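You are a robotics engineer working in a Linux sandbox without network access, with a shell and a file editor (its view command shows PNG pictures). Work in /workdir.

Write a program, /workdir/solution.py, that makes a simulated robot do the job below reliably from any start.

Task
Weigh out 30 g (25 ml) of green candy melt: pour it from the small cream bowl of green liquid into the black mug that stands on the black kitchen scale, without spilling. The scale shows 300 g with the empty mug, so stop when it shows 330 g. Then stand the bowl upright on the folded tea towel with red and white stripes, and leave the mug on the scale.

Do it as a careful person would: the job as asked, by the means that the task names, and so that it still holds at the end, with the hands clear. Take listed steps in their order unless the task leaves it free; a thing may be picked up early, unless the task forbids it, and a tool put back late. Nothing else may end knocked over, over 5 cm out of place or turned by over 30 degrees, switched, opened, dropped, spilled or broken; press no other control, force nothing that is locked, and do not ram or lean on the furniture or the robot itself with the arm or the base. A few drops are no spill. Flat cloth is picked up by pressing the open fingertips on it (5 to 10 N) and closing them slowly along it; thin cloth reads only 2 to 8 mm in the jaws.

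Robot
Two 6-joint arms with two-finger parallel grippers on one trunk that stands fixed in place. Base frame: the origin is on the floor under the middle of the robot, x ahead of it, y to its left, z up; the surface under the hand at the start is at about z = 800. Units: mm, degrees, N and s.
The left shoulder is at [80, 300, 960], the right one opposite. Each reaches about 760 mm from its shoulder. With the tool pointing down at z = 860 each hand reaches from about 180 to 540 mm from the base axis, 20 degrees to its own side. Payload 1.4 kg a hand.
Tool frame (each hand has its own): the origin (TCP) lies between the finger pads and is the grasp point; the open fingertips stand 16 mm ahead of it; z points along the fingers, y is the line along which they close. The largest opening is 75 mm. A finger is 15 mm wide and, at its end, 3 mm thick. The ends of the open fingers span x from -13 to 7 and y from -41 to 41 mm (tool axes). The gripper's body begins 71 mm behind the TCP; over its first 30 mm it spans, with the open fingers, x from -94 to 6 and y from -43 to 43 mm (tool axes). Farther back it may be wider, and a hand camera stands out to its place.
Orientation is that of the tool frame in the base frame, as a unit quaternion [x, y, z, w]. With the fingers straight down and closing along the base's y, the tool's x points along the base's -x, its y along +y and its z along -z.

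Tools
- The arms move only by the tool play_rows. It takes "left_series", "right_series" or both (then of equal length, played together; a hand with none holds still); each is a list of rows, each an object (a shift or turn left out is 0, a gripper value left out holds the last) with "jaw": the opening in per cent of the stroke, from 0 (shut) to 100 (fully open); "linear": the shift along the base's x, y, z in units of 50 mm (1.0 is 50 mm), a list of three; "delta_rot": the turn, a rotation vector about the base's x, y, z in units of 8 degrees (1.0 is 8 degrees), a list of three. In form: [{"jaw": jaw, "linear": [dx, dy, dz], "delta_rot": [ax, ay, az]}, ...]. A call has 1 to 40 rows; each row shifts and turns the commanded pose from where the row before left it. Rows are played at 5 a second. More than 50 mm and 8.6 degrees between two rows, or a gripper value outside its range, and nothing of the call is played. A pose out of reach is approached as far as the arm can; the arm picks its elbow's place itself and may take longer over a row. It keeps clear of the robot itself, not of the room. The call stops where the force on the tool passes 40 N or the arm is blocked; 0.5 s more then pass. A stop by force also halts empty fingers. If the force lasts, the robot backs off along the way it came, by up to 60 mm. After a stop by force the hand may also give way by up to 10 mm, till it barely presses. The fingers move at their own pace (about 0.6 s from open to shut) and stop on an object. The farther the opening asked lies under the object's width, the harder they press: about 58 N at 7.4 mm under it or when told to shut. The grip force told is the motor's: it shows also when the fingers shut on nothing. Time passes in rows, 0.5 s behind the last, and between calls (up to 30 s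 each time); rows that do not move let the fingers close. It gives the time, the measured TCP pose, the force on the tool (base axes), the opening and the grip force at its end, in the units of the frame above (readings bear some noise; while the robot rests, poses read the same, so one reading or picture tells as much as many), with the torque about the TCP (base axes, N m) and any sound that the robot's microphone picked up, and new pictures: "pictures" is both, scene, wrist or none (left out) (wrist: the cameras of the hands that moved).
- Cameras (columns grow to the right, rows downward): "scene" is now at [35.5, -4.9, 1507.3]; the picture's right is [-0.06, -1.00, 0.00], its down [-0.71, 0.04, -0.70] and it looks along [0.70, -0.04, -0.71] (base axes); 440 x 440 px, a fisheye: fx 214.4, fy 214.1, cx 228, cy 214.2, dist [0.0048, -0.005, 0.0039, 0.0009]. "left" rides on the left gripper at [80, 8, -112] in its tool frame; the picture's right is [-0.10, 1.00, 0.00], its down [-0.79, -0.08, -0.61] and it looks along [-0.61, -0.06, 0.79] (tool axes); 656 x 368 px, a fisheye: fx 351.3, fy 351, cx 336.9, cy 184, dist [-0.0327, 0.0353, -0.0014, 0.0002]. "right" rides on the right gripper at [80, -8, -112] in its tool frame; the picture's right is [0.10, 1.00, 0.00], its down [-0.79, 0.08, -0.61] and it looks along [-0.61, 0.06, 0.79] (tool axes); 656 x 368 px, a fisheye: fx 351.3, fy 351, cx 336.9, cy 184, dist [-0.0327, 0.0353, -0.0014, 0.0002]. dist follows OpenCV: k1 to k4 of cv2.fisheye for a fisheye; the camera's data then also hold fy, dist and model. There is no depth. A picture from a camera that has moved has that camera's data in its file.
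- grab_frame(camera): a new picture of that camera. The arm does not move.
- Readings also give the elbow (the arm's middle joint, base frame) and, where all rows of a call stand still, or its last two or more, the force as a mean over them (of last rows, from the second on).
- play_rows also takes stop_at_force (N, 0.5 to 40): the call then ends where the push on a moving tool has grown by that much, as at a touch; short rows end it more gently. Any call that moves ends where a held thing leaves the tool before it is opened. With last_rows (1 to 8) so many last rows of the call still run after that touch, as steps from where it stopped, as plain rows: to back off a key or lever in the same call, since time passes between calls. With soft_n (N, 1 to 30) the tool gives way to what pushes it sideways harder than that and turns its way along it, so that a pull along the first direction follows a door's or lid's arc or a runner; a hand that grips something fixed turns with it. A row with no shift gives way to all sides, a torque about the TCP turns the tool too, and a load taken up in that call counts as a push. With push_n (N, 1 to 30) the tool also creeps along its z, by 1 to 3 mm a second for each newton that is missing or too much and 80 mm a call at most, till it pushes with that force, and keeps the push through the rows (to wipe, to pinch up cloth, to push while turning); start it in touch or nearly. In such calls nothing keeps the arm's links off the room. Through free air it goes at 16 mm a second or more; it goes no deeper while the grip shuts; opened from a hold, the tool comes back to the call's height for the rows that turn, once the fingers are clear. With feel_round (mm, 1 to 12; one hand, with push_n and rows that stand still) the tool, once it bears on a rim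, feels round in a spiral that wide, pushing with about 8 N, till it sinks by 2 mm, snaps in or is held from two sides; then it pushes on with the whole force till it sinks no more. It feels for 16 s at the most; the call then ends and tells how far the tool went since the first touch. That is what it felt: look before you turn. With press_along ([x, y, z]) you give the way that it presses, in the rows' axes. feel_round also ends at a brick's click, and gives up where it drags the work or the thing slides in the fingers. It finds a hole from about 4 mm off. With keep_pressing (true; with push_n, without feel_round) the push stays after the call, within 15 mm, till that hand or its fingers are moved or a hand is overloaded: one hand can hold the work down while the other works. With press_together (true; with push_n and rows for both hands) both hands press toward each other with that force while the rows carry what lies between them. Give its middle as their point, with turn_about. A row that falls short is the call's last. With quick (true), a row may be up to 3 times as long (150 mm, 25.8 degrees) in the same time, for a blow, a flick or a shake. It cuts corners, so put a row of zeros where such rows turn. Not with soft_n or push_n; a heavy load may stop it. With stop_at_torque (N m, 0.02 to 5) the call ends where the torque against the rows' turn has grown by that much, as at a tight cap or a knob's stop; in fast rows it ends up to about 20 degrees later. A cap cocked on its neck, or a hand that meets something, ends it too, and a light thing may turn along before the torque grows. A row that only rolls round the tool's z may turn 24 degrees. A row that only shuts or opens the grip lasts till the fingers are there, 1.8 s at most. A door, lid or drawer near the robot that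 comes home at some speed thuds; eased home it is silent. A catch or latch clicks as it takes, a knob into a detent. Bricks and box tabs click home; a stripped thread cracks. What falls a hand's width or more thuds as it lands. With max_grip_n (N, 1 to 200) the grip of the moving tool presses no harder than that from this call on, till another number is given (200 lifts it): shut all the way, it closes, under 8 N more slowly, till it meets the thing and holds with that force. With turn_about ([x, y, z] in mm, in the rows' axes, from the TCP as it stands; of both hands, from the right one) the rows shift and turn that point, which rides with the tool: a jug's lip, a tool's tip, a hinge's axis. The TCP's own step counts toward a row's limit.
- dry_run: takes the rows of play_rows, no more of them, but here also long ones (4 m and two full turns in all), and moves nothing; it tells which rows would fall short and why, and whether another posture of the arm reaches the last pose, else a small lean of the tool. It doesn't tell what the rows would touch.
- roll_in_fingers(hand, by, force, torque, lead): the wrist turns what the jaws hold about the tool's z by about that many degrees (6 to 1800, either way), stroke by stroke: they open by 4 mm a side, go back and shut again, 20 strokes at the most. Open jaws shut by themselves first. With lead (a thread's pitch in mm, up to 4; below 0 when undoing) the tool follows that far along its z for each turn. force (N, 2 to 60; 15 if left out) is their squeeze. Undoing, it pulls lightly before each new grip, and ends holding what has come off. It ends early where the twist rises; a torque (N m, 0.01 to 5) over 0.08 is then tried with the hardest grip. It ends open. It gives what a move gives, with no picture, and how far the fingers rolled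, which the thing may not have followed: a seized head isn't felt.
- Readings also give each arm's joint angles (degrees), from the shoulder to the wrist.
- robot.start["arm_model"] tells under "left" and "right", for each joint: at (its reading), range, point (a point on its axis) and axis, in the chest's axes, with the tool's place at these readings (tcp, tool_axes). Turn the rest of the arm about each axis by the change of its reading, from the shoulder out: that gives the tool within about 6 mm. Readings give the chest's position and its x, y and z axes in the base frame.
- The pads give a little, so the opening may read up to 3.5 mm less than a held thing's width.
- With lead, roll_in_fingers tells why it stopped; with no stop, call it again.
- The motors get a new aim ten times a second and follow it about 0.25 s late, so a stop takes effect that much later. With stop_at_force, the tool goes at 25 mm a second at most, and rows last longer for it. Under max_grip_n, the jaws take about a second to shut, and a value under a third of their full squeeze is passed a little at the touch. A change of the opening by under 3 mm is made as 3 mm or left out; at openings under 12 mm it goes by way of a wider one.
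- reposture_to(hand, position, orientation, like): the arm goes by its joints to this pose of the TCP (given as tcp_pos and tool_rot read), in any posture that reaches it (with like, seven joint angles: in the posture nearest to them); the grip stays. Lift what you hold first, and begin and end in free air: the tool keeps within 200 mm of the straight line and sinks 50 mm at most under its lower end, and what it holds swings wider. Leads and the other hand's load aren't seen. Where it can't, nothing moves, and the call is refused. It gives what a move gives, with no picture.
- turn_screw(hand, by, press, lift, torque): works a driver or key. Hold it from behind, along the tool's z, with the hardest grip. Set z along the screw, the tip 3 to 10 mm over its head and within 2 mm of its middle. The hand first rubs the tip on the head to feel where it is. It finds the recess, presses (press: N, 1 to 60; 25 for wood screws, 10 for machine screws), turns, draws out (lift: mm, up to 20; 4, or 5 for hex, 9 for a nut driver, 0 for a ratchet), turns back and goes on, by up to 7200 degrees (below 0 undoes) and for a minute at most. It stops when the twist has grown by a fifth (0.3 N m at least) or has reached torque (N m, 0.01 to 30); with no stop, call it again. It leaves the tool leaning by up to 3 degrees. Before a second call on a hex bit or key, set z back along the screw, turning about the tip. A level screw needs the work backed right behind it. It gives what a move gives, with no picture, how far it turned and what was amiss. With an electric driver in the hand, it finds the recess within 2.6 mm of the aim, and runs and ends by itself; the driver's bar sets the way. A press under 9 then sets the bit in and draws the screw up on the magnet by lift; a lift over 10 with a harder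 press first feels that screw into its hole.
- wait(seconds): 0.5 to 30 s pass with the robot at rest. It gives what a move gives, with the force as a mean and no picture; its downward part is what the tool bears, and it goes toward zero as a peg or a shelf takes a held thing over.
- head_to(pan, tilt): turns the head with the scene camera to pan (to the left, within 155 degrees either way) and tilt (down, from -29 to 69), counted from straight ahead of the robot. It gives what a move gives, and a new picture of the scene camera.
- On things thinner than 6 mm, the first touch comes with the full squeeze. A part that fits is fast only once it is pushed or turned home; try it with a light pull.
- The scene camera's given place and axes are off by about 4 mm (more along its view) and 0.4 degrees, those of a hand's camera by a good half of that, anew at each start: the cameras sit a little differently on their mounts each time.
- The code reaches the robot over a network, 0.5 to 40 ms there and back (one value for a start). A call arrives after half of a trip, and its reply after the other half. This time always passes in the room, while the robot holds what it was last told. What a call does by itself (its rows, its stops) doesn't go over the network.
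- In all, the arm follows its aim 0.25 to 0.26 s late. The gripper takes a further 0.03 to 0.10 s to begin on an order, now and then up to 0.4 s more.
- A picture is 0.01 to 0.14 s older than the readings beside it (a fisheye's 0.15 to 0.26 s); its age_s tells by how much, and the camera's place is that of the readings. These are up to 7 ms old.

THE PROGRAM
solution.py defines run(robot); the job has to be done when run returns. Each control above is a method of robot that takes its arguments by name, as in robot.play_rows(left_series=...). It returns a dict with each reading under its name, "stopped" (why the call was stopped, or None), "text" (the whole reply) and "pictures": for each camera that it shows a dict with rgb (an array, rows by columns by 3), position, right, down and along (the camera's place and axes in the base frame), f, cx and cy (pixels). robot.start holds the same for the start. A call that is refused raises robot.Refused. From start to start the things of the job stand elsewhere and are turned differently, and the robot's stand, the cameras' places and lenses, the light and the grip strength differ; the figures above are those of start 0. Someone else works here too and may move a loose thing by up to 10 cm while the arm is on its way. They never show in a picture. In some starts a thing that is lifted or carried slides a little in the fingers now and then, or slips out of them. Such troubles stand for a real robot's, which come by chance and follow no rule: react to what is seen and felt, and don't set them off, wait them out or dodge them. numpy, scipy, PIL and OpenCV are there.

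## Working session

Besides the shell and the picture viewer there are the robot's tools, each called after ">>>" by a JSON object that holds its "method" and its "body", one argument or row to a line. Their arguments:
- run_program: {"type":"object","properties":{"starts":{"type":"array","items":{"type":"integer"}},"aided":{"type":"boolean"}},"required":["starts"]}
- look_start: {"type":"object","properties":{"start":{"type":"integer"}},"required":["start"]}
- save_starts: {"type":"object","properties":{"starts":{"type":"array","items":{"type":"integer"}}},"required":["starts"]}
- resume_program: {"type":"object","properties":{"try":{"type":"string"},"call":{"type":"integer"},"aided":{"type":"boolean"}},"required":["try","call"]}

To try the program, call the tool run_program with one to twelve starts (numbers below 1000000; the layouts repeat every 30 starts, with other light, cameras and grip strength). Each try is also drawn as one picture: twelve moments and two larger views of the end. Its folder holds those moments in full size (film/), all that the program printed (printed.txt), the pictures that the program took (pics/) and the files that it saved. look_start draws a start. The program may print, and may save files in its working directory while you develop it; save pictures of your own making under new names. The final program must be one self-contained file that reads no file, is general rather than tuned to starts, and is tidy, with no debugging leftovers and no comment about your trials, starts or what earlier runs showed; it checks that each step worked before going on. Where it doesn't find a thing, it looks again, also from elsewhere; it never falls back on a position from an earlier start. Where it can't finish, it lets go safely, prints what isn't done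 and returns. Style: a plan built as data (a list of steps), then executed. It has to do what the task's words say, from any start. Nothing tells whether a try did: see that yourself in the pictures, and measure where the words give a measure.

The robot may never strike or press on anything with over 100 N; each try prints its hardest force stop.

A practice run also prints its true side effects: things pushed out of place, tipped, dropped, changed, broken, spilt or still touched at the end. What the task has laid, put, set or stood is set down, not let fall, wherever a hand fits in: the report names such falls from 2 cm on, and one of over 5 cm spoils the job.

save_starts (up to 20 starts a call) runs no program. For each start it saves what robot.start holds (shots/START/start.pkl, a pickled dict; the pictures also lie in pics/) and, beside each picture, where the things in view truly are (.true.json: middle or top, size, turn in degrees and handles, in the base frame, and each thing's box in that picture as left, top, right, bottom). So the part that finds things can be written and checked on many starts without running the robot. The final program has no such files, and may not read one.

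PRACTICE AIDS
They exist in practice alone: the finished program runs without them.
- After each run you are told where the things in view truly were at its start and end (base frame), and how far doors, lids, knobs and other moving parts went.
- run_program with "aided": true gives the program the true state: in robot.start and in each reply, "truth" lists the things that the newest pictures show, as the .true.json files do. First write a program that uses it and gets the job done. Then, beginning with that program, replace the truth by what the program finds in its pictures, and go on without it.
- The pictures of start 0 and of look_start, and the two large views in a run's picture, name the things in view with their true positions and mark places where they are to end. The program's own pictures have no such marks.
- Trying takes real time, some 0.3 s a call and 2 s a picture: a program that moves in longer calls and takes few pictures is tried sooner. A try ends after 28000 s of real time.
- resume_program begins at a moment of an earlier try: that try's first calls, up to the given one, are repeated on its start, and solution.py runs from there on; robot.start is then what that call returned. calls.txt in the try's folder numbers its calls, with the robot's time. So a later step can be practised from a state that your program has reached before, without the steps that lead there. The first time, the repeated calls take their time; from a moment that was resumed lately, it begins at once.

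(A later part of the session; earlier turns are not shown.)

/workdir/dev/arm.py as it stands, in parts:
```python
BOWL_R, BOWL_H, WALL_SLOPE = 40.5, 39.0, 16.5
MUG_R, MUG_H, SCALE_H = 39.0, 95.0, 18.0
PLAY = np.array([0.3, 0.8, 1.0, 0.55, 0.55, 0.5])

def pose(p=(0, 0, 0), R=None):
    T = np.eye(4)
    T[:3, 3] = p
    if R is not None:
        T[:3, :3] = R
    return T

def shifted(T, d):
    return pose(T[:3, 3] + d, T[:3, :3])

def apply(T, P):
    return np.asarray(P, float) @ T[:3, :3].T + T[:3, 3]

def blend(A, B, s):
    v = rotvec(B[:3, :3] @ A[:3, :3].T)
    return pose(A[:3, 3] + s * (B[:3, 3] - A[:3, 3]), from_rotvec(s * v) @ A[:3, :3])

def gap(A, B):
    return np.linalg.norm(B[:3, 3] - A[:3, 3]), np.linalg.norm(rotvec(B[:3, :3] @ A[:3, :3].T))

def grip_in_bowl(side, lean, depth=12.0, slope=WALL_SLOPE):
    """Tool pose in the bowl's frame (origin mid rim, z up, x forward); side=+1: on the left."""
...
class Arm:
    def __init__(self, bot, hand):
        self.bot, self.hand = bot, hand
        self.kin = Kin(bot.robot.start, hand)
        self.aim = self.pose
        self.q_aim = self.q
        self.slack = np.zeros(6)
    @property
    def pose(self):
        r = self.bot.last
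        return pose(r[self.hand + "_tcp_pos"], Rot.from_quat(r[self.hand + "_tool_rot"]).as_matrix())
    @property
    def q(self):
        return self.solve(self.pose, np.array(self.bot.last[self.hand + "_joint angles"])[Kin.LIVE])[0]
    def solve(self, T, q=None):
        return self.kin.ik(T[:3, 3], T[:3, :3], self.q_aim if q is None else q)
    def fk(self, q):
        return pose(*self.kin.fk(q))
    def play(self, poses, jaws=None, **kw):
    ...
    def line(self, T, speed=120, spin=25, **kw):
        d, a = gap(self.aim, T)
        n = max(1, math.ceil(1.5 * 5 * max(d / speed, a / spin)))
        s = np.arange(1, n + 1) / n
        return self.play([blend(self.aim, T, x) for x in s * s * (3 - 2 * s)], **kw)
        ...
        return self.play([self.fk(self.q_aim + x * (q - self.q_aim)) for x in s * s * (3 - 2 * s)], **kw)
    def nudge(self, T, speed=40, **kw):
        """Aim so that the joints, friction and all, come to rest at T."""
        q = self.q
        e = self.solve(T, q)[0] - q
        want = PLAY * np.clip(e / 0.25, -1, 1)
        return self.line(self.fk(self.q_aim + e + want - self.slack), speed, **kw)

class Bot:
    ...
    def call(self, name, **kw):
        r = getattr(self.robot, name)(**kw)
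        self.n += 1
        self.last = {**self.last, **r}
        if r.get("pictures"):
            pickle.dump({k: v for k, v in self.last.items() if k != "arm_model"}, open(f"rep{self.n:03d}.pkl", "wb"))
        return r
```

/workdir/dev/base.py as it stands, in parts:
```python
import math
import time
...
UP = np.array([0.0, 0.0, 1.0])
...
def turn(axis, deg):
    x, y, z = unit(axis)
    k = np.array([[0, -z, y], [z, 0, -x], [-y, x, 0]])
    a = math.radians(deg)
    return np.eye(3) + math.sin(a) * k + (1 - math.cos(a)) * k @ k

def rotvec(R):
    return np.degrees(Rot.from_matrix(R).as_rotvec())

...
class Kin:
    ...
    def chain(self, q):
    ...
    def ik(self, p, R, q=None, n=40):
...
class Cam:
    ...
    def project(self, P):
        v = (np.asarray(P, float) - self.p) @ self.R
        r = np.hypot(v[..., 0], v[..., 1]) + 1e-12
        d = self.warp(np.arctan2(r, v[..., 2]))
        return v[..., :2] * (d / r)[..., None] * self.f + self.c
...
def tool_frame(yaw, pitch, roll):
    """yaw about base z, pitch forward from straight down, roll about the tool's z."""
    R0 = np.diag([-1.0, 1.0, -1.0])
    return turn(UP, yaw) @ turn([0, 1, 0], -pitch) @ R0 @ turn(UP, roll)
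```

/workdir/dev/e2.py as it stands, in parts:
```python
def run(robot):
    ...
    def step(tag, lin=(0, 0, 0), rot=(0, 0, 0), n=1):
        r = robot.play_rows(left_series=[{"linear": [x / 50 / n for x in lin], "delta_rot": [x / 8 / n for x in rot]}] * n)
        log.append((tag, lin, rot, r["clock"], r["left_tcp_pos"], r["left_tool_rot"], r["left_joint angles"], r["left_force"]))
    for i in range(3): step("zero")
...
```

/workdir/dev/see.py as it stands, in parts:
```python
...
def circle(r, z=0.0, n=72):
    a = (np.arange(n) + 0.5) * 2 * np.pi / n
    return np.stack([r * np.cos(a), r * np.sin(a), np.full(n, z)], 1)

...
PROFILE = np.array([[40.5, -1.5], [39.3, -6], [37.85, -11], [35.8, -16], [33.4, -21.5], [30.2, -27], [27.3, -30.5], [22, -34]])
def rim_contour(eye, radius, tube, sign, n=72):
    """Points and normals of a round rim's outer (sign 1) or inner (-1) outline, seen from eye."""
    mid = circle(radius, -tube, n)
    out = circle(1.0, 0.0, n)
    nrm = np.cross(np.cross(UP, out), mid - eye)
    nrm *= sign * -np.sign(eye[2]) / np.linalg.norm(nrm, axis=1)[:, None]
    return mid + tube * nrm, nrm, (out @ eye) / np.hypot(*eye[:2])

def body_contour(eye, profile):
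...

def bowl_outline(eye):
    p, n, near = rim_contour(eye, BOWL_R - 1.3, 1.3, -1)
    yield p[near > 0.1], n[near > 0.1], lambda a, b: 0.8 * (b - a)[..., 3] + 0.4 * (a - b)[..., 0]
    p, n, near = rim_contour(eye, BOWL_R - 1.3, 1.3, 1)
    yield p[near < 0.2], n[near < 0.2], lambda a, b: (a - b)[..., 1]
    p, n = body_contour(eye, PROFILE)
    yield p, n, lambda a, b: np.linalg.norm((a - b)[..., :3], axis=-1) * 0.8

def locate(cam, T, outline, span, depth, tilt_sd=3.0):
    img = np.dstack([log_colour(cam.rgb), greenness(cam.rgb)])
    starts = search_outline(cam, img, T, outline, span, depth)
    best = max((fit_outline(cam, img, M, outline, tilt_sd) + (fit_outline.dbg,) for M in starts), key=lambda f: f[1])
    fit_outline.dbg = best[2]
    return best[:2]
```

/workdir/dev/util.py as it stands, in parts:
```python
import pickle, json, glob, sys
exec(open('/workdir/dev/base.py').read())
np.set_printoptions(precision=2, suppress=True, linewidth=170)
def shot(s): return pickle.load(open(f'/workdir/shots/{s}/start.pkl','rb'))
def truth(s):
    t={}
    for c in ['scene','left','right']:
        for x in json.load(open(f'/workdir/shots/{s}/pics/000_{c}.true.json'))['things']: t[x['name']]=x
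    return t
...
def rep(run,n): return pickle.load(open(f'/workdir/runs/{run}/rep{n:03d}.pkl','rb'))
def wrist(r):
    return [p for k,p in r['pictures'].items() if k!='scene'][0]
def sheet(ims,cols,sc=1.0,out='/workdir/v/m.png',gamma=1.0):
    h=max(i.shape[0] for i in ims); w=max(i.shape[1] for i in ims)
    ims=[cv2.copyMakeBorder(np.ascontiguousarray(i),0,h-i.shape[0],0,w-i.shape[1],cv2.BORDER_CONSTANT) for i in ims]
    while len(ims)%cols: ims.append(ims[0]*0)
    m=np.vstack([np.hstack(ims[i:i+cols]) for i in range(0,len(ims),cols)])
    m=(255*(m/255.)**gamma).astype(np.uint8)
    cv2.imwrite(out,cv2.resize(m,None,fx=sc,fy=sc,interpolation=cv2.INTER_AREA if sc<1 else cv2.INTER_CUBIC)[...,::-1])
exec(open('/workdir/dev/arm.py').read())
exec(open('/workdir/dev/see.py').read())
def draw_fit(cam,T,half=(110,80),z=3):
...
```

View /workdir/v/m.png

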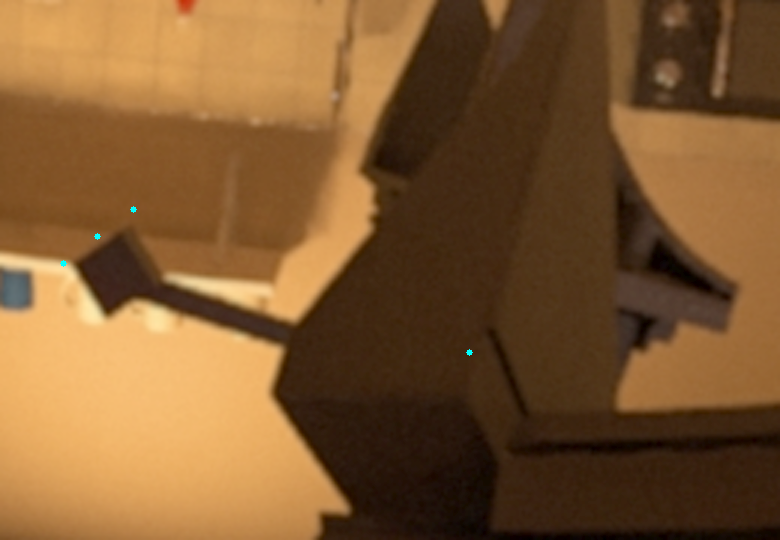

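```bash
cd /workdir; cat > dev/plan.py <<'E'

HAND_BALLS = np.array([[88, 0, -123, 20], [50, 0, -124, 12], [-3, 18, 5, 10], [-3, -18, 5, 10],
                       [-18, 22, -35, 22], [-18, -22, -35, 22], [-20, 25, -86, 30], [-20, -25, -86, 30],
                       [-66, 25, -86, 32], [-66, -25, -86, 32], [-44, 0, -135, 42], [-44, 0, -185, 45]], float)
SEED = np.array([0.0, 30.0, 90.0, 20.0, 90.0, 0.0])

def heading(a, b):
    return math.degrees(math.atan2(b[1] - a[1], b[0] - a[0]))

def level(p, yaw):
    return pose(p, turn(UP, yaw))

def along(yaw):
    return turn(UP, yaw)[:, 0]

def balls(kin, q):
    """Balls (x, y, z, radius) that cover a hand and its arm."""
    p, R, pts, _ = kin.chain(q)
    s = np.linspace(0, 1, 5)[:, None]
    links = np.vstack([pts[1] + s * (pts[2] - pts[1]), pts[2] + s * (pts[3] - pts[2])])
    return np.vstack([np.c_[HAND_BALLS[:, :3] @ R.T + p, HAND_BALLS[:, 3]], np.c_[links, np.full(10, 48.0)]])

def room(b, posts):
    """Least gap between balls and upright posts (x, y, top, radius)."""
    posts = np.asarray(posts, float)[:, None]
    side = np.hypot(b[:, 0] - posts[..., 0], b[:, 1] - posts[..., 1]) - posts[..., 3]
    over = b[:, 2] - posts[..., 2]
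    d = np.where((side > 0) & (over > 0), np.hypot(side, over), np.maximum(side, over))
    return float((d - b[:, 3]).min())

def apart(a, b):
    return float((np.linalg.norm(a[:, None, :3] - b[:, :3], axis=2) - a[:, None, 3] - b[:, 3]).min())

def joint_room(kin, q):
    return float(min((q - kin.lo).min(), (kin.hi - q).min(), q[2] - 18))

def trace(kin, poses, q=None, stride=35):
    """Joint angles along straight lines through the poses, or None where they leave the arm's reach."""
    q, out = SEED if q is None else q, []
    for A, B in zip([poses[0]] + list(poses), poses):
        d, a = gap(A, B)
        n = max(1, math.ceil(max(d / stride, a / 12)))
        for i in range(1, n + 1):
            T = blend(A, B, i / n)
            q, e = kin.ik(T[:3, 3], T[:3, :3], q, 25)
            if e > 0.5 or joint_room(kin, q) < 5:
                return None
            out.append(q)
    return out

def tipped(lip, yaw, side, tilt):
    """Bowl pose with the rim's point across from the fingers at lip."""
    return level(lip, yaw) @ pose(R=turn([1, 0, 0], side * tilt)) @ pose([0, side * BOWL_R, 0])

def lip_height(tilt):
    """How far the lip has to be over the mug's rim for the bowl's belly to clear it."""
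    return 14 + 39 * (1 - math.sin(math.radians(tilt)))

def pour_pose(mug, yaw, side, tilt):
    return tipped(mug + UP * lip_height(tilt) + side * 6 * along(yaw + 90), yaw, side, tilt)

def approach(G, yaw):
    """Poses from free air down to the grasp G: high, look, hover."""
    back = -along(yaw)
    def raised(dist, rise, nod):
        return pose(G[:3, 3] + dist * back + rise * UP, turn(along(yaw + 90), nod) @ G[:3, :3])
    return raised(75, 150, 0), raised(40, 55, 5), raised(4, 30, 0)

def plan_grasp(kin, bowl, posts, sag=10):
    """Ways to pinch the rim, cheapest first: (cost, side, lean, yaw)."""
    aim = heading(kin.point[0], bowl)
    outer = 1 if kin.point[0, 1] > 0 else -1
    found = []
    for side in (outer, -outer):
        for swing in (10, 20, 30, 40):
            yaw = aim + side * swing
            for lean in range(38, 63, 2):
                G = level(bowl + sag * UP, yaw) @ grip_in_bowl(side, lean)
                if trace(kin, [shifted(G, 3 * along(aim))]) is None:
                    continue
                path = trace(kin, list(approach(G, aim)) + [G, shifted(G, 150 * UP - 60 * along(aim))])
                if path is None:
                    continue
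                free = min(room(balls(kin, q) - [0, 0, sag, 0], posts) for q in path)
                if free > 10:
                    cost = lean + 0.4 * max(0, 45 - free) + 0.05 * abs(swing - 25) + (6 if side != outer else 0)
                    found.append((cost, side, lean, yaw))
                    break
    return sorted(found)

def plan_pour(kin, grip, side, mug):
    """The heading of the bowl at which the arm tips it most freely, or None."""
    aim = heading(kin.point[0], mug)
    found = []
    for swing in range(-40, 61, 10):
        yaw = aim + side * swing
        poses = [shifted(pour_pose(mug, yaw, side, 0), 35 * UP)] + [pour_pose(mug, yaw, side, t) for t in (0, 30, 60)]
        path = trace(kin, [B @ grip for B in poses])
        if path:
            tight = min(min(joint_room(kin, q), 150 - q[2] + 20) for q in path)
            found.append((max(0, 30 - tight) + 0.1 * abs(swing - 10), yaw))
    return min(found)[1] if found else None

def plan_set_down(kin, grip, side, spot, posts):
    """The heading of the bowl at which the arm can stand it on the spot, or None."""
    aim = heading(kin.point[0], spot)
    found = []
    for swing in range(-30, 61, 10):
        yaw = aim + side * swing
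        G = level(spot + UP * BOWL_H, yaw) @ grip
        path = trace(kin, [shifted(G, 130 * UP), shifted(G, -10 * UP)])
        if path:
            free = min(room(balls(kin, q), posts) for q in path)
            tight = min(joint_room(kin, q) for q in path)
            if free > 15:
                found.append((max(0, 25 - tight) + 0.5 * max(0, 60 - free) + 0.1 * abs(swing - 20), yaw))
    return min(found)[1] if found else None

def free_view(uv):
    """How far pixels of a hand's camera lie from the picture's edge and the open fingers."""
    u, v = uv[:, 0], uv[:, 1]
    edge = np.minimum(np.minimum(u, 655 - u), v)
    return np.minimum(edge, np.maximum(135 - v, np.minimum(np.minimum(u - 250, 410 - u), 280 - v)))

def plan_view(arm, display, mug, bowl, other, posts):
    """Joint angles at which this hand's camera sees the display, the mug and the bowl over it."""
    kin = arm.kin
    ring = circle(BOWL_R, n=8)
    sights = np.vstack([display + ring * 0.9, mug + ring, apply(bowl, ring)])
    middle = (mug + bowl[:3, 3]) / 2
    outer = 1 if kin.point[0, 1] > 0 else -1
    found = []
    for bearing in range(70, 171, 10):
        for dist in (240, 270, 300, 340):
            for rise in (100, 130):
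                eye = mug + dist * along(outer * bearing) + rise * UP
                for dip in (16, 20, 24, 28):
                    yaw = heading(eye, middle)
                    look = turn(along(yaw + 90), dip) @ along(yaw)
                    right = along(yaw + 90)
                    T = pose(eye, np.array([right, np.cross(look, right), look]).T) @ np.linalg.inv(arm.mount)
                    margin = free_view(arm.camera_at(T).project(sights))
                    if margin[:8].min() < 15:
                        continue
                    path = trace(kin, [T])
                    if path is None:
                        continue
                    b = balls(kin, path[0])
                    free = min(room(b, posts), min(apart(b, o) for o in other) - 15)
                    hidden = min(apart(np.c_[np.linspace(eye, display, 8), np.full(8, 25)], o) for o in other)
                    if free > 30 and hidden > 0:
                        cost = (0.1 * np.linalg.norm(eye - display) + 0.5 * max(0, 15 - margin[8:].min())
                                + 0.3 * max(0, 60 - free) + 0.5 * max(0, 15 - joint_room(kin, path[0])))
                        found.append((cost, len(found), path[0], free, margin[8:].min(), bearing, dist, rise, dip))
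    return sorted(found)
E
python3 - <<'E'
s=open('/workdir/dev/arm.py').read()
s=s.replace("""        self.slack = np.zeros(6)
    @property""","""        self.slack = np.zeros(6)
        self.lens = Cam(bot.robot.start["pictures"][hand])
        self.mount = np.linalg.inv(self.pose) @ pose(self.lens.p, self.lens.R)
    def camera_at(self, T):
        cam = copy.copy(self.lens)
        M = T @ self.mount
        cam.p, cam.R = M[:3, 3], M[:3, :3]
        return cam
    @property""",1)
open('/workdir/dev/arm.py','w').write(s)
s=open('/workdir/dev/base.py').read()
open('/workdir/dev/base.py','w').write("import copy\n"+s)
E
cat >> dev/util.py <<'E'
exec(open('/workdir/dev/plan.py').read())
class Fake:
    def __init__(s,st): s.start=st
def world(s):
    T=truth(s); bowl=np.array(T['small bowl']['centre']); bowl[2]=839; mug=np.array(T['mug']['centre']); mug[2]=913
    towel=np.array(T['folded tea towel']['centre']); towel[2]=817
    posts=[[*mug,39],[mug[0],mug[1]-55,900,20],[mug[0]+295,mug[1]-20,950,38],[mug[0]+456,mug[1]+283,990,38]]
    return bowl,mug,towel,mug+[-104,18,-95],posts
E
cat > /tmp/a.py <<'E'
exec(open('/workdir/dev/util.py').read())
for s in range(30):
    t=time.time(); b=Bot(Fake(shot(s))); bowl,mug,towel,disp,posts=world(s)
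    opts=sorted((o+(h,)) for h,a in b.arm.items() for o in plan_grasp(a.kin,bowl,posts))
    for i,(cost,side,lean,yaw,h) in enumerate(opts):
        a=b.arm[h]; g=grip_in_bowl(side,lean)
        py=plan_pour(a.kin,g,side,mug)
        if py is None: continue
        sy=plan_set_down(a.kin,g,side,towel,posts)
        if sy is None: continue
        other=[balls(a.kin,trace(a.kin,[pour_pose(mug,py,side,x)@g])[0]) for x in (0,50)]
        v=plan_view(b.arm['left' if h=='right' else 'right'],disp,mug,pour_pose(mug,py,side,5),other,posts)
        if not v: continue
        sh=a.kin.point[0]
        print(s,i,h,side,lean,round(cost),'sw',round(side*(yaw-heading(sh,bowl))),round(side*(py-heading(sh,mug))),round(side*(sy-heading(sh,towel))),'view',round(v[0][0]),v[0][2].round(),np.round(v[0][3:]),round(time.time()-t,1)); break
    else: print(s,'none',len(opts))
E
python3 /tmp/a.py | sed 's/  */ /g'
```

```text
0 0 left 1 54 54 sw 30 10 0 view 32 [ 22. -53. 141. 56. 90. 6.] [ 67. 27. 160. 340. 100. 16.] 1.3
1 0 left 1 46 46 sw 30 10 10 view 32 [ 23. -53. 141. 56. 91. 7.] [ 59. 27. 160. 340. 100. 16.] 1.2
2 0 right -1 38 38 sw 30 10 20 view 36 [57. 13. 97. 35. 82. -6.] [ 62. 24. 110. 340. 100. 16.] 0.9
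3 0 right -1 44 45 sw 40 10 20 view 34 [ 43. 25. 80. 45. 69. -26.] [ 62. 26. 100. 300. 100. 16.] 1.0
4 0 left 1 54 54 sw 20 10 -10 view 33 [ 12. -12. 121. 41. 69. -27.] [ 62. 32. 130. 300. 100. 16.] 1.3
5 0 right -1 38 39 sw 40 10 20 view 35 [47. 15. 94. 35. 82. -6.] [ 57. 24. 120. 340. 100. 16.] 1.5
6 0 right -1 42 42 sw 30 10 20 view 36 [ 44. 43. 50. 59. 65. -35.] [ 61. 28. 90. 300. 100. 16.] 1.2
7 0 left 1 56 56 sw 20 10 0 view 32 [ 21. -18. 127. 37. 78. -11.] [ 57. 27. 140. 300. 100. 16.] 1.3
8 0 right -1 38 38 sw 30 10 20 view 35 [47. 15. 94. 35. 81. -6.] [ 57. 24. 120. 340. 100. 16.] 0.7
9 0 right -1 38 40 sw 40 10 20 view 36 [57. 13. 97. 35. 82. -6.] [ 62. 24. 110. 340. 100. 16.] 0.9
10 0 right -1 38 39 sw 40 10 20 view 36 [57. 12. 98. 35. 82. -6.] [ 63. 24. 110. 340. 100. 16.] 0.9
11 0 left 1 42 42 sw 30 10 20 view 32 [ 22. -53. 141. 56. 90. 6.] [ 60. 27. 160. 340. 100. 16.] 0.9
12 0 left 1 62 62 sw 20 10 -10 view 31 [ 8. -20. 127. 41. 71. -22.] [ 62. 29. 140. 300. 100. 16.] 1.3
13 0 left 1 44 45 sw 40 10 20 view 33 [ 0. -1. 112. 44. 63. -38.] [ 61. 32. 130. 300. 100. 16.] 1.3
14 0 left 1 38 38 sw 30 10 10 view 32 [ 23. -53. 141. 56. 91. 7.] [ 60. 27. 160. 340. 100. 16.] 0.9
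15 2 left 1 40 40 sw 20 10 20 view 33 [-33. -22. 126. 71. 54. -75.] [ 63. 24. 130. 300. 100. 16.] 0.9
16 0 left 1 40 40 sw 30 10 20 view 33 [ 1. -12. 121. 46. 63. -38.] [ 60. 30. 130. 300. 100. 16.] 1.0
17 0 right -1 38 38 sw 30 10 20 view 36 [57. 12. 98. 35. 81. -6.] [ 64. 24. 110. 340. 100. 16.] 0.6
18 0 right -1 38 39 sw 40 10 20 view 35 [47. 15. 95. 35. 81. -6.] [ 58. 24. 120. 340. 100. 16.] 1.1
19 0 right -1 38 39 sw 40 10 20 view 35 [47. 15. 95. 35. 82. -6.] [ 58. 24. 120. 340. 100. 16.] 1.3
20 0 right -1 54 55 sw 40 10 20 view 33 [ 34. 30. 72. 47. 69. -25.] [ 59. 23. 110. 300. 100. 16.] 1.5
21 0 right 1 38 45 sw 40 10 20 view 44 [ 27. 36. 61. 73. 55. -67.] [ 49. 19. 80. 340. 100. 16.] 0.9
22 0 left 1 38 38 sw 20 10 20 view 32 [ 22. -53. 141. 56. 90. 6.] [ 59. 27. 160. 340. 100. 16.] 0.9
23 0 left 1 44 44 sw 30 10 20 view 33 [ 12. -12. 122. 41. 68. -27.] [ 61. 32. 130. 300. 100. 16.] 1.1
24 0 left 1 42 43 sw 40 10 0 view 33 [ 0. -24. 129. 49. 63. -38.] [ 63. 29. 130. 300. 100. 16.] 1.1
25 0 right -1 46 47 sw 40 10 20 view 34 [ 43. 25. 80. 44. 69. -26.] [ 62. 26. 100. 300. 100. 16.] 1.2
26 0 right -1 38 38 sw 30 10 20 view 34 [ 57. -1. 113. 32. 93. 10.] [ 57. 25. 130. 340. 100. 16.] 0.6
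27 0 left 1 38 38 sw 20 10 20 view 32 [ 23. -53. 141. 56. 91. 7.] [ 60. 27. 160. 340. 100. 16.] 0.9
28 0 right -1 46 46 sw 30 10 20 view 36 [ 46. 27. 77. 42. 75. -16.] [ 61. 24. 110. 340. 100. 16.] 1.4
29 0 left 1 38 38 sw 20 10 20 view 32 [ 22. -53. 141. 56. 90. 6.] [ 60. 27. 160. 340. 100. 16.] 0.8
```

```bash
cd /workdir; python3 - <<'E'
s=open('dev/plan.py').read()
s=s[:s.index('def plan_view')]
s+='''def plan_view(arm, sights, dists, slopes, nod, others, posts):
    """Joint angles at which this hand's camera has the sights in free view, best first."""
    kin, middle, found = arm.kin, sights.mean(0), []
    outer = 1 if kin.point[0, 1] > 0 else -1
    for bearing, dist, slope in itertools.product(range(70, 181, 10), dists, slopes):
        yaw = outer * bearing + 180
        right = along(yaw + 90)
        eye = middle - dist * turn(right, slope) @ along(yaw)
        look = turn(right, slope - nod) @ along(yaw)
        T = pose(eye, np.array([right, np.cross(look, right), look]).T) @ np.linalg.inv(arm.mount)
        path = trace(kin, [T]) if free_view(arm.camera_at(T).project(sights)).min() > 8 else None
        if path is None:
            continue
        b = balls(kin, path[0])
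        free = min(room(b, posts), min(apart(b, o) for o in others) - 10)
        if free > 30 and min(apart(np.c_[np.linspace(eye, middle, 8)[:5], np.full(5, 20)], o) for o in others) > 0:
            cost = (0.1 * dist + 0.4 * max(0, 55 - free) + 0.5 * max(0, 20 - joint_room(kin, path[0]))
                    + 0.3 * max(0, -10 - path[0][1]) + 0.02 * abs(bearing - 130))
            found.append((cost, len(found), path[0], free, bearing, dist, slope))
    return sorted(found)
'''
open('dev/plan.py','w').write(s)
s=open('dev/base.py').read()
open('dev/base.py','w').write(s.replace("import math","import itertools\nimport math"))
s=open('dev/see.py').read()
s=s.replace("nrm *= sign * -np.sign(eye[2]) / np","nrm *= -sign / np")
s=s.replace("""    yield p[near > 0.1], n[near > 0.1], lambda a, b: 0.8 * (b - a)[..., 3] + 0.4 * (a - b)[..., 0]
    p, n, near = rim_contour(eye, BOWL_R - 1.3, 1.3, 1)
    yield p[near < 0.2], n[near < 0.2], lambda a, b: (a - b)[..., 1]
    p, n = body_contour(eye, PROFILE)
    yield p, n, lambda a, b: np.linalg.norm((a - b)[..., :3], axis=-1) * 0.8
""","""    if eye[2] > 0.06 * np.linalg.norm(eye):
        yield p[near > 0.25], n[near > 0.25], lambda a, b: 0.8 * (b - a)[..., 3] + 0.4 * (a - b)[..., 0]
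        p, n, near = rim_contour(eye, BOWL_R - 1.3, 1.3, 1)
        yield p[near < 0.25], n[near < 0.25], lambda a, b: (a - b)[..., 1]
    else:
        yield p[near > 0.35], n[near > 0.35], any_edge
    yield *body_contour(eye, PROFILE), any_edge
""").replace("def bowl_outline","def any_edge(a, b):\n    return 0.8 * np.linalg.norm((a - b)[..., :3], axis=-1)\n\ndef bowl_outline")
open('dev/see.py','w').write(s)
s=open('dev/arm.py').read()
s=s.replace('''    def nudge(self''','''    def sync(self, T):
        self.bot.call("reposture_to", hand=self.hand, position=T[:3, 3].tolist(), orientation=Rot.from_matrix(T[:3, :3]).as_quat().tolist())
        self.aim, self.q_aim = T, self.solve(T, self.q)[0]
    def look(self):
        return Cam(self.bot.call("grab_frame", camera=self.hand)["pictures"][self.hand])
    def trim(self, shift, loose):
        """Shifts the TCP a little with the wrist alone; along loose it may end anywhere."""
        p, R, pts, axes = self.kin.chain(self.q)
        across = np.eye(3) - np.outer(loose, loose)
        J = np.radians(across @ np.cross(axes, p - pts).T)[:, 3:5]
        dq = np.zeros(6)
        dq[3:5] = np.linalg.lstsq(J, across @ shift, rcond=None)[0]
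        dq[3:5] += np.where(abs(dq[3:5]) > 0.2, 0.5 * (PLAY[3:5] * np.sign(dq[3:5]) - self.slack[3:5]), 0)
        return self.line(self.fk(self.q_aim + dq), 20)
    def nudge(self''')
s=s.replace("PLAY = np.array([0.3, 0.8, 1.0, 0.55, 0.55, 0.5])","PLAY = np.array([0.25, 0.8, 0.5, 0.45, 0.45, 0.4])")
open('dev/arm.py','w').write(s)
E
cat > dev/e4.py <<'E'
import pickle
np.set_printoptions(precision=1, suppress=True, linewidth=160)
def run(robot):
    b = Bot(robot)
    T = {t["name"]: t for t in robot.start["truth"]}
    bowl = np.array(T["small bowl"]["centre"]); bowl[2] = 839
    mug = np.array(T["mug"]["centre"]); mug[2] = 913
    towel = np.array(T["folded tea towel"]["centre"]); towel[2] = 817
    disp = mug + [-104, 18, -95]
    posts = [[*mug, 39], [mug[0], mug[1] - 55, 900, 20], [mug[0] + 295, mug[1] - 20, 950, 38], [*disp, 60]]
    def show(a, tgt, tag):
        P = a.pose
        print(tag, b.n, "err", P[:3, 3] - tgt[:3, 3], "lag", (a.q_aim - a.q).round(1), "F", b.last[a.hand + "_force"], b.last[a.hand + "_width"], b.last["stopped"] or "")
    def tr(name="small bowl"):
        return [{k: v for k, v in t.items() if k not in ("box", "size", "name")} for t in b.last["truth"] if t["name"] == name]
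    park = {}
    for h, a in b.arm.items():
        p = a.pose[:3, 3]
        a.line(pose([p[0], p[1], 925], tool_frame(0, 10 if p[0] > 450 else 0, 0)))
        a.line(pose([p[0], p[1], 985], tool_frame(0, 25 if p[0] > 450 else 5, 0)))
        park[h] = pose([300, 400 * np.sign(p[1]), 1000], tool_frame(15 * np.sign(p[1]), 15, 0))
        a.sync(park[h]); show(a, park[h], "sync")
    b.call("head_to", pan=0, tilt=50)
    cost, side, lean, yaw, h = sorted((o + (h,)) for h, a in b.arm.items() for o in plan_grasp(a.kin, bowl, posts))[0]
    a = b.arm[h]; v = b.arm["left" if h == "right" else "right"]
    g = grip_in_bowl(side, lean); aim = heading(a.kin.point[0], bowl)
    print(h, side, lean)
    B = level(bowl + 10 * UP, yaw)
    high, look, hover = approach(B @ g, aim)
    a.swing(high)
    a.line(look)
    def see(B, span, tag):
        N, s = locate(a.look(), B, bowl_outline, span, span)
        rel = np.linalg.inv(N @ g) @ a.pose
        print(tag, b.n, "bowl", N[:3, 3] - bowl, "tilt", N[:2, 2] * 57.3, "score %.2f" % s, "off", N[:3, :3].T @ (a.pose[:3, 3] - (N @ g)[:3, 3]), rotvec(rel[:3, :3]))
        return N
    B = see(B, 30, "look")
    t = approach(B @ g, aim)[2]
    a.nudge(t, jaws=45); show(a, t, "hover")
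    B = see(B, 12, "hover")
    t = shifted(B @ g, 4 * UP)
    a.nudge(t, 25); show(a, t, "down")
    for i in range(4):
        B = see(B, 8, "trim")
        e = (B @ g)[:3, 3] - a.pose[:3, 3]
        l = B[:3, :3].T @ e
        if abs(l[1]) < 1.2 and abs(l[2]) < 1.5: break
        a.trim(e, B[:3, 0])
    a.play([a.aim] * 9, jaws=[38, 31, 24, 17, 10, 0, 0, 0, 0]); show(a, B @ g, "shut")
    B = see(B, 8, "held"); print(tr())
    H = np.linalg.inv(a.pose) @ B
    a.line(shifted(a.aim, 40 * UP - 10 * along(aim)), 40)
    B = see(a.pose @ H, 8, "lift"); print(tr())
    H = np.linalg.inv(a.pose) @ B; g = np.linalg.inv(H)
    a.line(level(B[:3, 3] * [1, 1, 0] + 1000 * UP - 55 * along(aim), yaw) @ g, 60)
    py = plan_pour(a.kin, g, side, mug)
    others = [balls(a.kin, trace(a.kin, [pour_pose(mug, py, side, x) @ g])[0]) for x in (0, 50)]
    ring = circle(BOWL_R, n=8)
    v1 = plan_view(v, np.vstack([mug + ring, apply(pour_pose(mug, py, side, 5), ring)]), (270, 300, 330), (15, 22), 5, others, posts)
    v2 = plan_view(v, disp + 0.9 * ring, (190, 210, 230, 260, 290), (45, 55, 65), 17, others, posts)
    print(v1[0], v2[0])
    v.swing(v.fk(v1[0][2]), v1[0][2])
    t = shifted(pour_pose(mug, py, side, 0), 30 * UP) @ g
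    a.line(t, 80); show(a, t, "over")
    t = shifted(pour_pose(mug, py, side, 5), 10 * UP) @ g
    a.line(t, 40); show(a, t, "over")
    v.look(); B = see(a.pose @ H, 8, "over"); print(tr())
    v.swing(v.fk(v2[0][2]), v2[0][2])
    v.look()
    for tilt in range(8, 44, 2):
        t = shifted(pour_pose(mug, py, side, tilt), 10 * UP) @ g
        a.line(t, 40, 5)
        b.call("wait", seconds=1.0)
        v.look()
        print("tilt", tilt, b.n, b.last["clock"], round(math.degrees(math.acos((a.pose @ H)[2, 2])), 1))
    b.call("grab_frame", camera="scene")
    B = see(a.pose @ H, 8, "poured"); print(tr(), tr("mug"))
    a.line(shifted(pour_pose(mug, py, side, 0), 30 * UP) @ g, 60, 15)
    v.look()
    v.swing(park[v.hand])
    sy = plan_set_down(a.kin, g, side, towel, posts)
    a.line(level(towel * [1, 1, 0] + 995 * UP, sy) @ g, 80)
    for z in (40, 20, 15, 10, 5, 0, -5, -10):
        t = level(towel + (BOWL_H + z) * UP, sy) @ g
        a.line(t, 50 if z == 40 else 15); show(a, t, "set %d" % z)
    a.look()
    a.play([a.aim] * 6, jaws=[15, 25, 35, 45, 45, 45])
    a.line(shifted(a.aim, 100 * UP), 50, pictures="both"); print(tr())
E
cat dev/base.py dev/arm.py dev/see.py dev/plan.py dev/e4.py > solution.py
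```

```text
(no output)
```

>>> {"method": "run_program", "body": {
  "starts": [1],
  "aided": true
}}

```text
start 1: the program crashed; ended at 33 s after 23 calls; force stops 0; side effects: melt bowl is still touched; picture: runs/006_start1/film.png
truly, at the start (base frame, mm): small bowl middle [710.0, 47.0, 820.0], turned 106.0 degrees; mug middle [403.0, -168.0, 865.0], turned -90.0 degrees; folded tea towel middle [381.0, 138.0, 808.0], turned -150.0 degrees; right eye of the bomb middle [424.0, 393.0, 866.0], turned -136.0 degrees; left eye of the bomb middle [422.0, 411.0, 866.0], turned -99.0 degrees; chocolate bomb with eyes middle [426.0, 403.0, 833.0], turned -110.0 degrees; paper case of the bomb with eyes middle [425.0, 400.0, 814.0], turned -90.0 degrees; food brush middle [315.0, 400.0, 803.0], turned -90.0 degrees; kitchen scale tare button middle [299.0, -205.0, 819.0], slid to -0.0 (shut 0.0, open 2.0); kitchen scale middle [385.0, -150.0, 809.0], turned -90.0 degrees; round-tip piping bag middle [519.0, -488.0, 820.0]; grass piping nozzle middle [601.0, -394.0, 814.0], turned -177.0 degrees; skeleton hand ornament middle [648.0, 218.0, 821.0], turned -90.0 degrees; grass-tip piping bag middle [602.0, -488.0, 821.0]; short flameless candle middle [698.0, -188.0, 875.0], turned -50.0 degrees; remote off button middle [566.0, 570.0, 815.0], slid to -0.0 (shut 0.0, open 2.0)
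truly, at the end (base frame, mm): small bowl middle [627.0, 80.0, 963.0], turned 89.0 degrees; mug middle [403.0, -168.0, 865.0], turned -90.0 degrees; folded tea towel middle [381.0, 138.0, 808.0], turned -150.0 degrees; skeleton hand ornament middle [648.0, 218.0, 821.0], turned -90.0 degrees; string lights middle [761.0, 78.0, 810.0]; bat stopper middle [809.0, 3.0, 934.0], turned -95.0 degrees; lace cloth middle [786.0, 80.0, 800.0], its own corners [[488.0, 480.0, 800.0], [488.0, -320.0, 800.0], [1085.0, -320.0, 800.0], [1085.0, 480.0, 800.0]], 100% lying open; tall flameless candle middle [859.0, 115.0, 895.0], turned -90.0 degrees; potion bottle middle [809.0, 3.0, 858.0], turned -95.0 degrees; kitchen scale tare button middle [299.0, -205.0, 819.0], slid to -0.0 (shut 0.0, open 2.0); resin skull middle [834.0, 262.0, 875.0], turned -50.0 degrees; round piping nozzle middle [522.0, -394.0, 814.0], turned -4.0 degrees; round-tip piping bag middle [519.0, -488.0, 820.0]; skull stopper middle [806.0, -122.0, 945.0], turned -108.0 degrees; kitchen scale middle [385.0, -150.0, 809.0], turned -90.0 degrees; potion bottle middle [806.0, -122.0, 864.0], turned -108.0 degrees
truly, parts that move: kitchen scale tare button slides from 0 (shut) to 2 (open) mm: -0 at the start, -0 to -0 on the way, -0 at the end; remote off button slides from 0 (shut) to 2 (open) mm: -0 at the start, -0 to -0 on the way, -0 at the end; remote on button slides from 0 (shut) to 2 (open) mm: -0 at the start, -0 to -0 on the way, -0 at the end
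sync 3 err [1.5 1.4 1. ] lag [-0.1 -0.1  0.3  0.2 -0.6 -0.4] F [4.3, 0.6, 1.7] 74.9 
sync 6 err [ 1.7 -0.5  1.4] lag [-0.4 -0.3  0.6 -0.2 -0.7 -0.6] F [0.3, 3.3, 0.9] 74.9 
left 1 46
look 10 bowl [-8.4  1.9 -6.2] tilt [ 2.1 -1.6] score 0.52 off [-28.9  20.2  73.8] [-0.7  2.3 -0.4]
hover 11 err [-2.4  1.9 -7.1] lag [ 0.2  0.5  0.6 -1.5  0.2 -0.3] F [-6.1, 1.9, 1.2] 33.6 
hover 12 bowl [-5.2  1.9 -5.3] tilt [ 2.  -0.7] score 0.67 off [-9.4  5.  22.2] [-1.2  0.9  1.1]
down 13 err [ 0.2  0.4 -3.9] lag [-0.2  0.6  0.7 -1.7 -0.3  0.4] F [-7.5, 2.9, 1.7] 33.6 
trim 14 bowl [-2.4  4.2 -6.2] tilt [ 1.8 -0.5] score 0.65 off [-2.9 -1.5  1.2] [-0.1  0.5  0.2]
trim 16 bowl [-2.8  4.1 -5.9] tilt [ 1.7 -0.5] score 0.64 off [-1.  -1.3  0.6] [-0.1  0.  -0.1]
trim 18 bowl [-3.4  4.4 -7.4] tilt [ 1.9 -1.1] score 0.65 off [-1.9 -0.4  0.3] [-0.   0.3 -0.4]
shut 19 err [ 0.2 -1.1  2.5] lag [-0.1  0.1  1.5 -0.7  0.3 -0.1] F [-4.8, 1.9, 1.9] 4.5 
held 20 bowl [-11.8   8.4  -4.8] tilt [-0.3 -3.4] score 0.57 off [ 7.7 -6.3 -0.9] [ 0.8  2.6 -2.5]
[{'centre': [702.0, 52.0, 821.0], 'yaw': 90.0, 'tilt': 4, 'foot_top_z': [798.0, 844.0]}]
lift 22 bowl [-31.8  16.5  -0. ] tilt [ 3.3 -5.6] score 0.52 off [ 7.7 -6.3 -1.3] [ 1.2  2.9 -3.1]
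[{'centre': [681.0, 60.0, 823.0], 'yaw': 89.0, 'tilt': 5, 'foot_top_z': [799.0, 847.0]}]
Traceback (most recent call last):
  File "solution.py", line 552, in run
    print(v1[0], v2[0])
                 ~~^^^
IndexError: list index out of range
```

```bash
cd /workdir; cat > /tmp/a.py <<'E'
exec(open('/workdir/dev/util.py').read())
ims=[]
for n in (12,18,20,22):
    r=rep('006_start1',n); cam=Cam(wrist(r)); T=pose(r['left_tcp_pos'],Rot.from_quat(r['left_tool_rot']).as_matrix())
    im=cv2.resize(cam.rgb[0:230,230:530],None,fx=2.4,fy=2.4,interpolation=cv2.INTER_CUBIC); w=r['left_width']/2
    for u in cam.project(apply(T,[[0,0,0],[0,w,16],[0,-w,16],[7,w,16],[7,-w,16],[-13,w,16],[-13,-w,16]])): cv2.circle(im,(int((u[0]-230+.5)*2.4),int((u[1]+.5)*2.4)),2,(0,255,255),-1)
    ims.append(im); print(r['left_tcp_pos'],r['left_joint angles'],r['left_force'],r['left_grasp_force'])
sheet(ims,2,gamma=0.7)
E
python3 /tmp/a.py
```

```text
[684.4, 89.4, 856.3] [19.2, 68.8, 0.0, 34.6, 32.5, 99.9, 30.0] [-6.1, 1.9, 1.2] 0.1
[693.7, 88.0, 832.2] [18.9, 72.3, 0.0, 33.9, 28.6, 99.4, 30.8] [-14.2, 4.3, 0.8] 0.1
[695.7, 87.5, 834.4] [18.9, 72.9, 0.0, 32.5, 29.3, 99.3, 31.0] [-4.8, 1.9, 1.9] 56.7
[675.8, 95.7, 840.1] [18.8, 68.5, 0.0, 37.6, 32.7, 99.4, 30.8] [16.6, -6.1, -2.5] 56.7
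```

View /workdir/v/m.png

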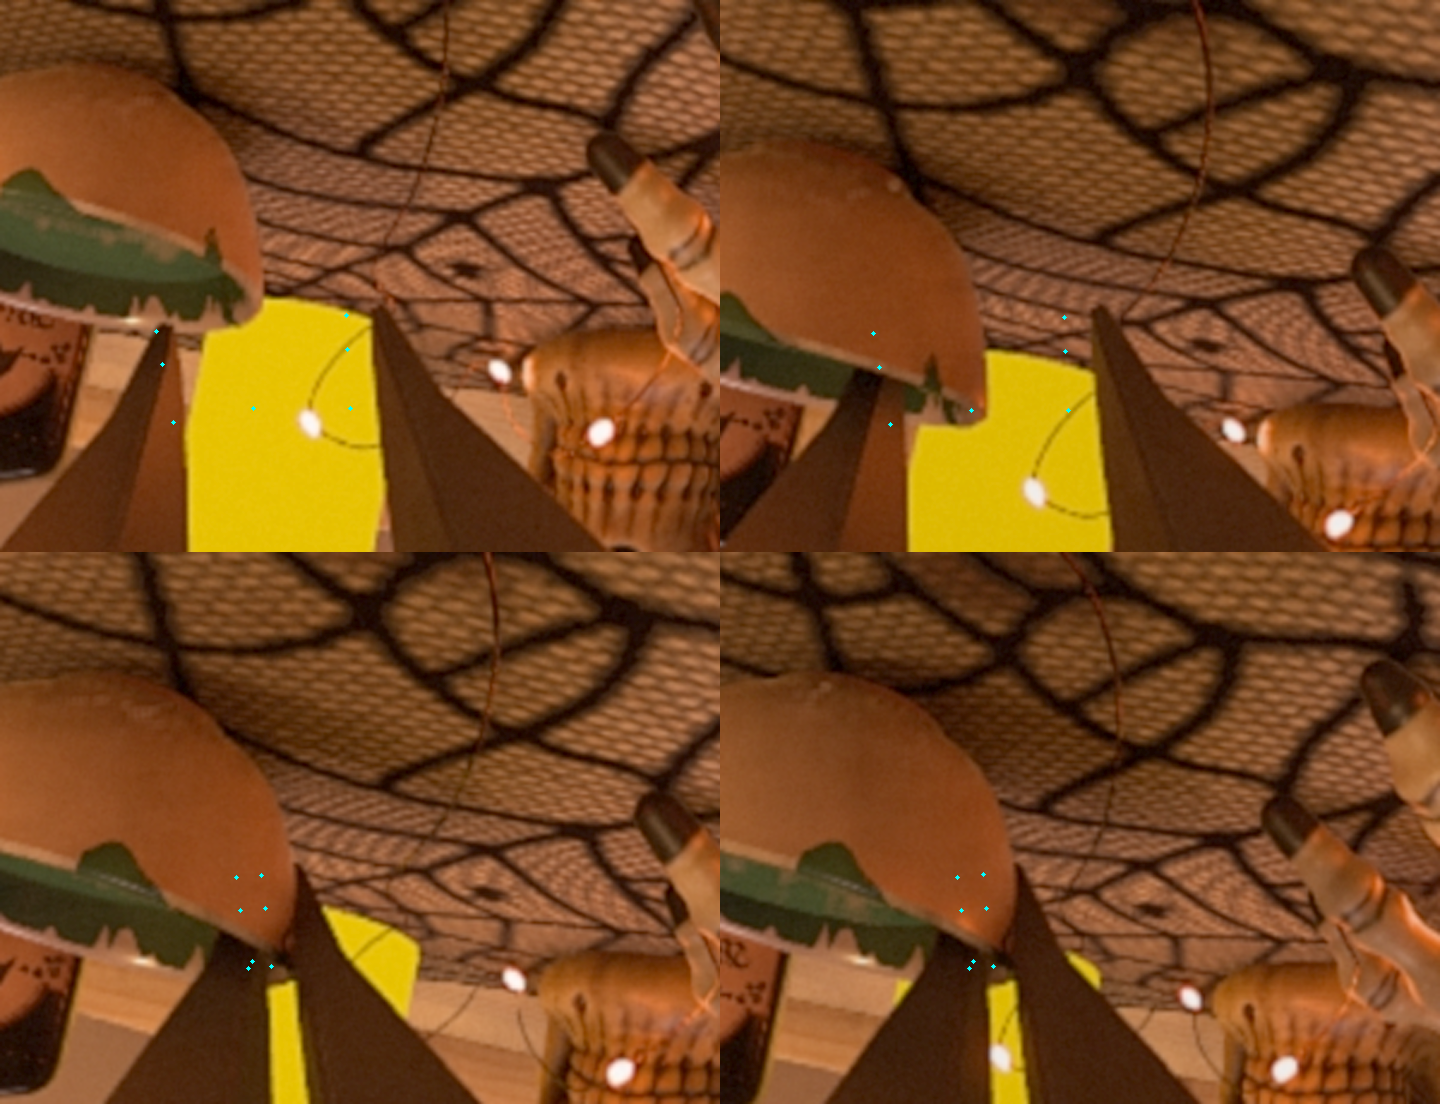

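```bash
cd /workdir; cat > /tmp/a.py <<'E'
exec(open('/workdir/dev/util.py').read())
for s in range(6):
    b=Bot(Fake(shot(s)))
    print(s,[ (a.mount[:3,3].round(1).tolist(), a.mount[:3,2].round(3).tolist(), a.lens.f.tolist(), a.lens.c.tolist()) for a in b.arm.values()])
E
python3 /tmp/a.py
cat > dev/e5.py <<'E'
import pickle
def run(robot):
    b = Bot(robot); log = []
    a = b.arm["left"]
    a.line(shifted(a.aim, 90 * UP))
    for T in (pose([660, 100, 930], tool_frame(-25, 55, -20)), pose([430, -20, 1010], tool_frame(-45, 45, -20)), pose([330, 160, 920], tool_frame(-25, 45, -20))):
        a.swing(T)
        q0 = a.q_aim.copy(); seq = []
        sg = np.array([1, -1, 1, 1, 1, 1])
        for x in list(np.arange(0, 3.1, 0.5)) + list(np.arange(2.6, -3.1, -0.4)) + list(np.arange(-2.6, 3.1, 0.4)):
            a.play([a.fk(q0 + x * sg)]); seq.append((a.q_aim.copy(), a.q.copy()))
        for x in (-3, 3, -3, 3):
            a.line(a.fk(q0 + x * sg), 40); seq.append((a.q_aim.copy(), a.q.copy()))
        log.append(seq)
    pickle.dump(log, open("log.pkl", "wb"))
E
cat dev/base.py dev/arm.py dev/see.py dev/plan.py dev/e5.py > solution.py
```

```text
0 [([78.9, 7.7, -112.2], [-0.609, -0.06, 0.791], [351.3, 351.0], [336.9, 184.0]), ([79.7, -6.9, -112.9], [-0.609, 0.06, 0.791], [351.3, 351.0], [336.9, 184.0])]
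1 [([80.2, 8.6, -111.9], [-0.609, -0.06, 0.791], [351.3, 351.0], [336.9, 184.0]), ([80.6, -8.7, -113.2], [-0.609, 0.059, 0.791], [351.3, 351.0], [336.9, 184.0])]
2 [([79.6, 8.6, -111.9], [-0.609, -0.059, 0.791], [351.3, 351.0], [336.9, 184.0]), ([80.4, -7.9, -113.0], [-0.609, 0.061, 0.791], [351.3, 351.0], [336.9, 184.0])]
3 [([79.6, 7.1, -112.0], [-0.609, -0.06, 0.791], [351.3, 351.0], [336.9, 184.0]), ([78.6, -8.3, -113.1], [-0.61, 0.058, 0.791], [351.3, 351.0], [336.9, 184.0])]
4 [([80.0, 8.4, -112.0], [-0.61, -0.058, 0.791], [351.3, 351.0], [336.9, 184.0]), ([80.4, -8.7, -113.0], [-0.61, 0.063, 0.79], [351.3, 351.0], [336.9, 184.0])]
5 [([79.7, 6.9, -111.9], [-0.611, -0.06, 0.79], [351.3, 351.0], [336.9, 184.0]), ([78.4, -8.4, -113.0], [-0.61, 0.059, 0.79], [351.3, 351.0], [336.9, 184.0])]
```

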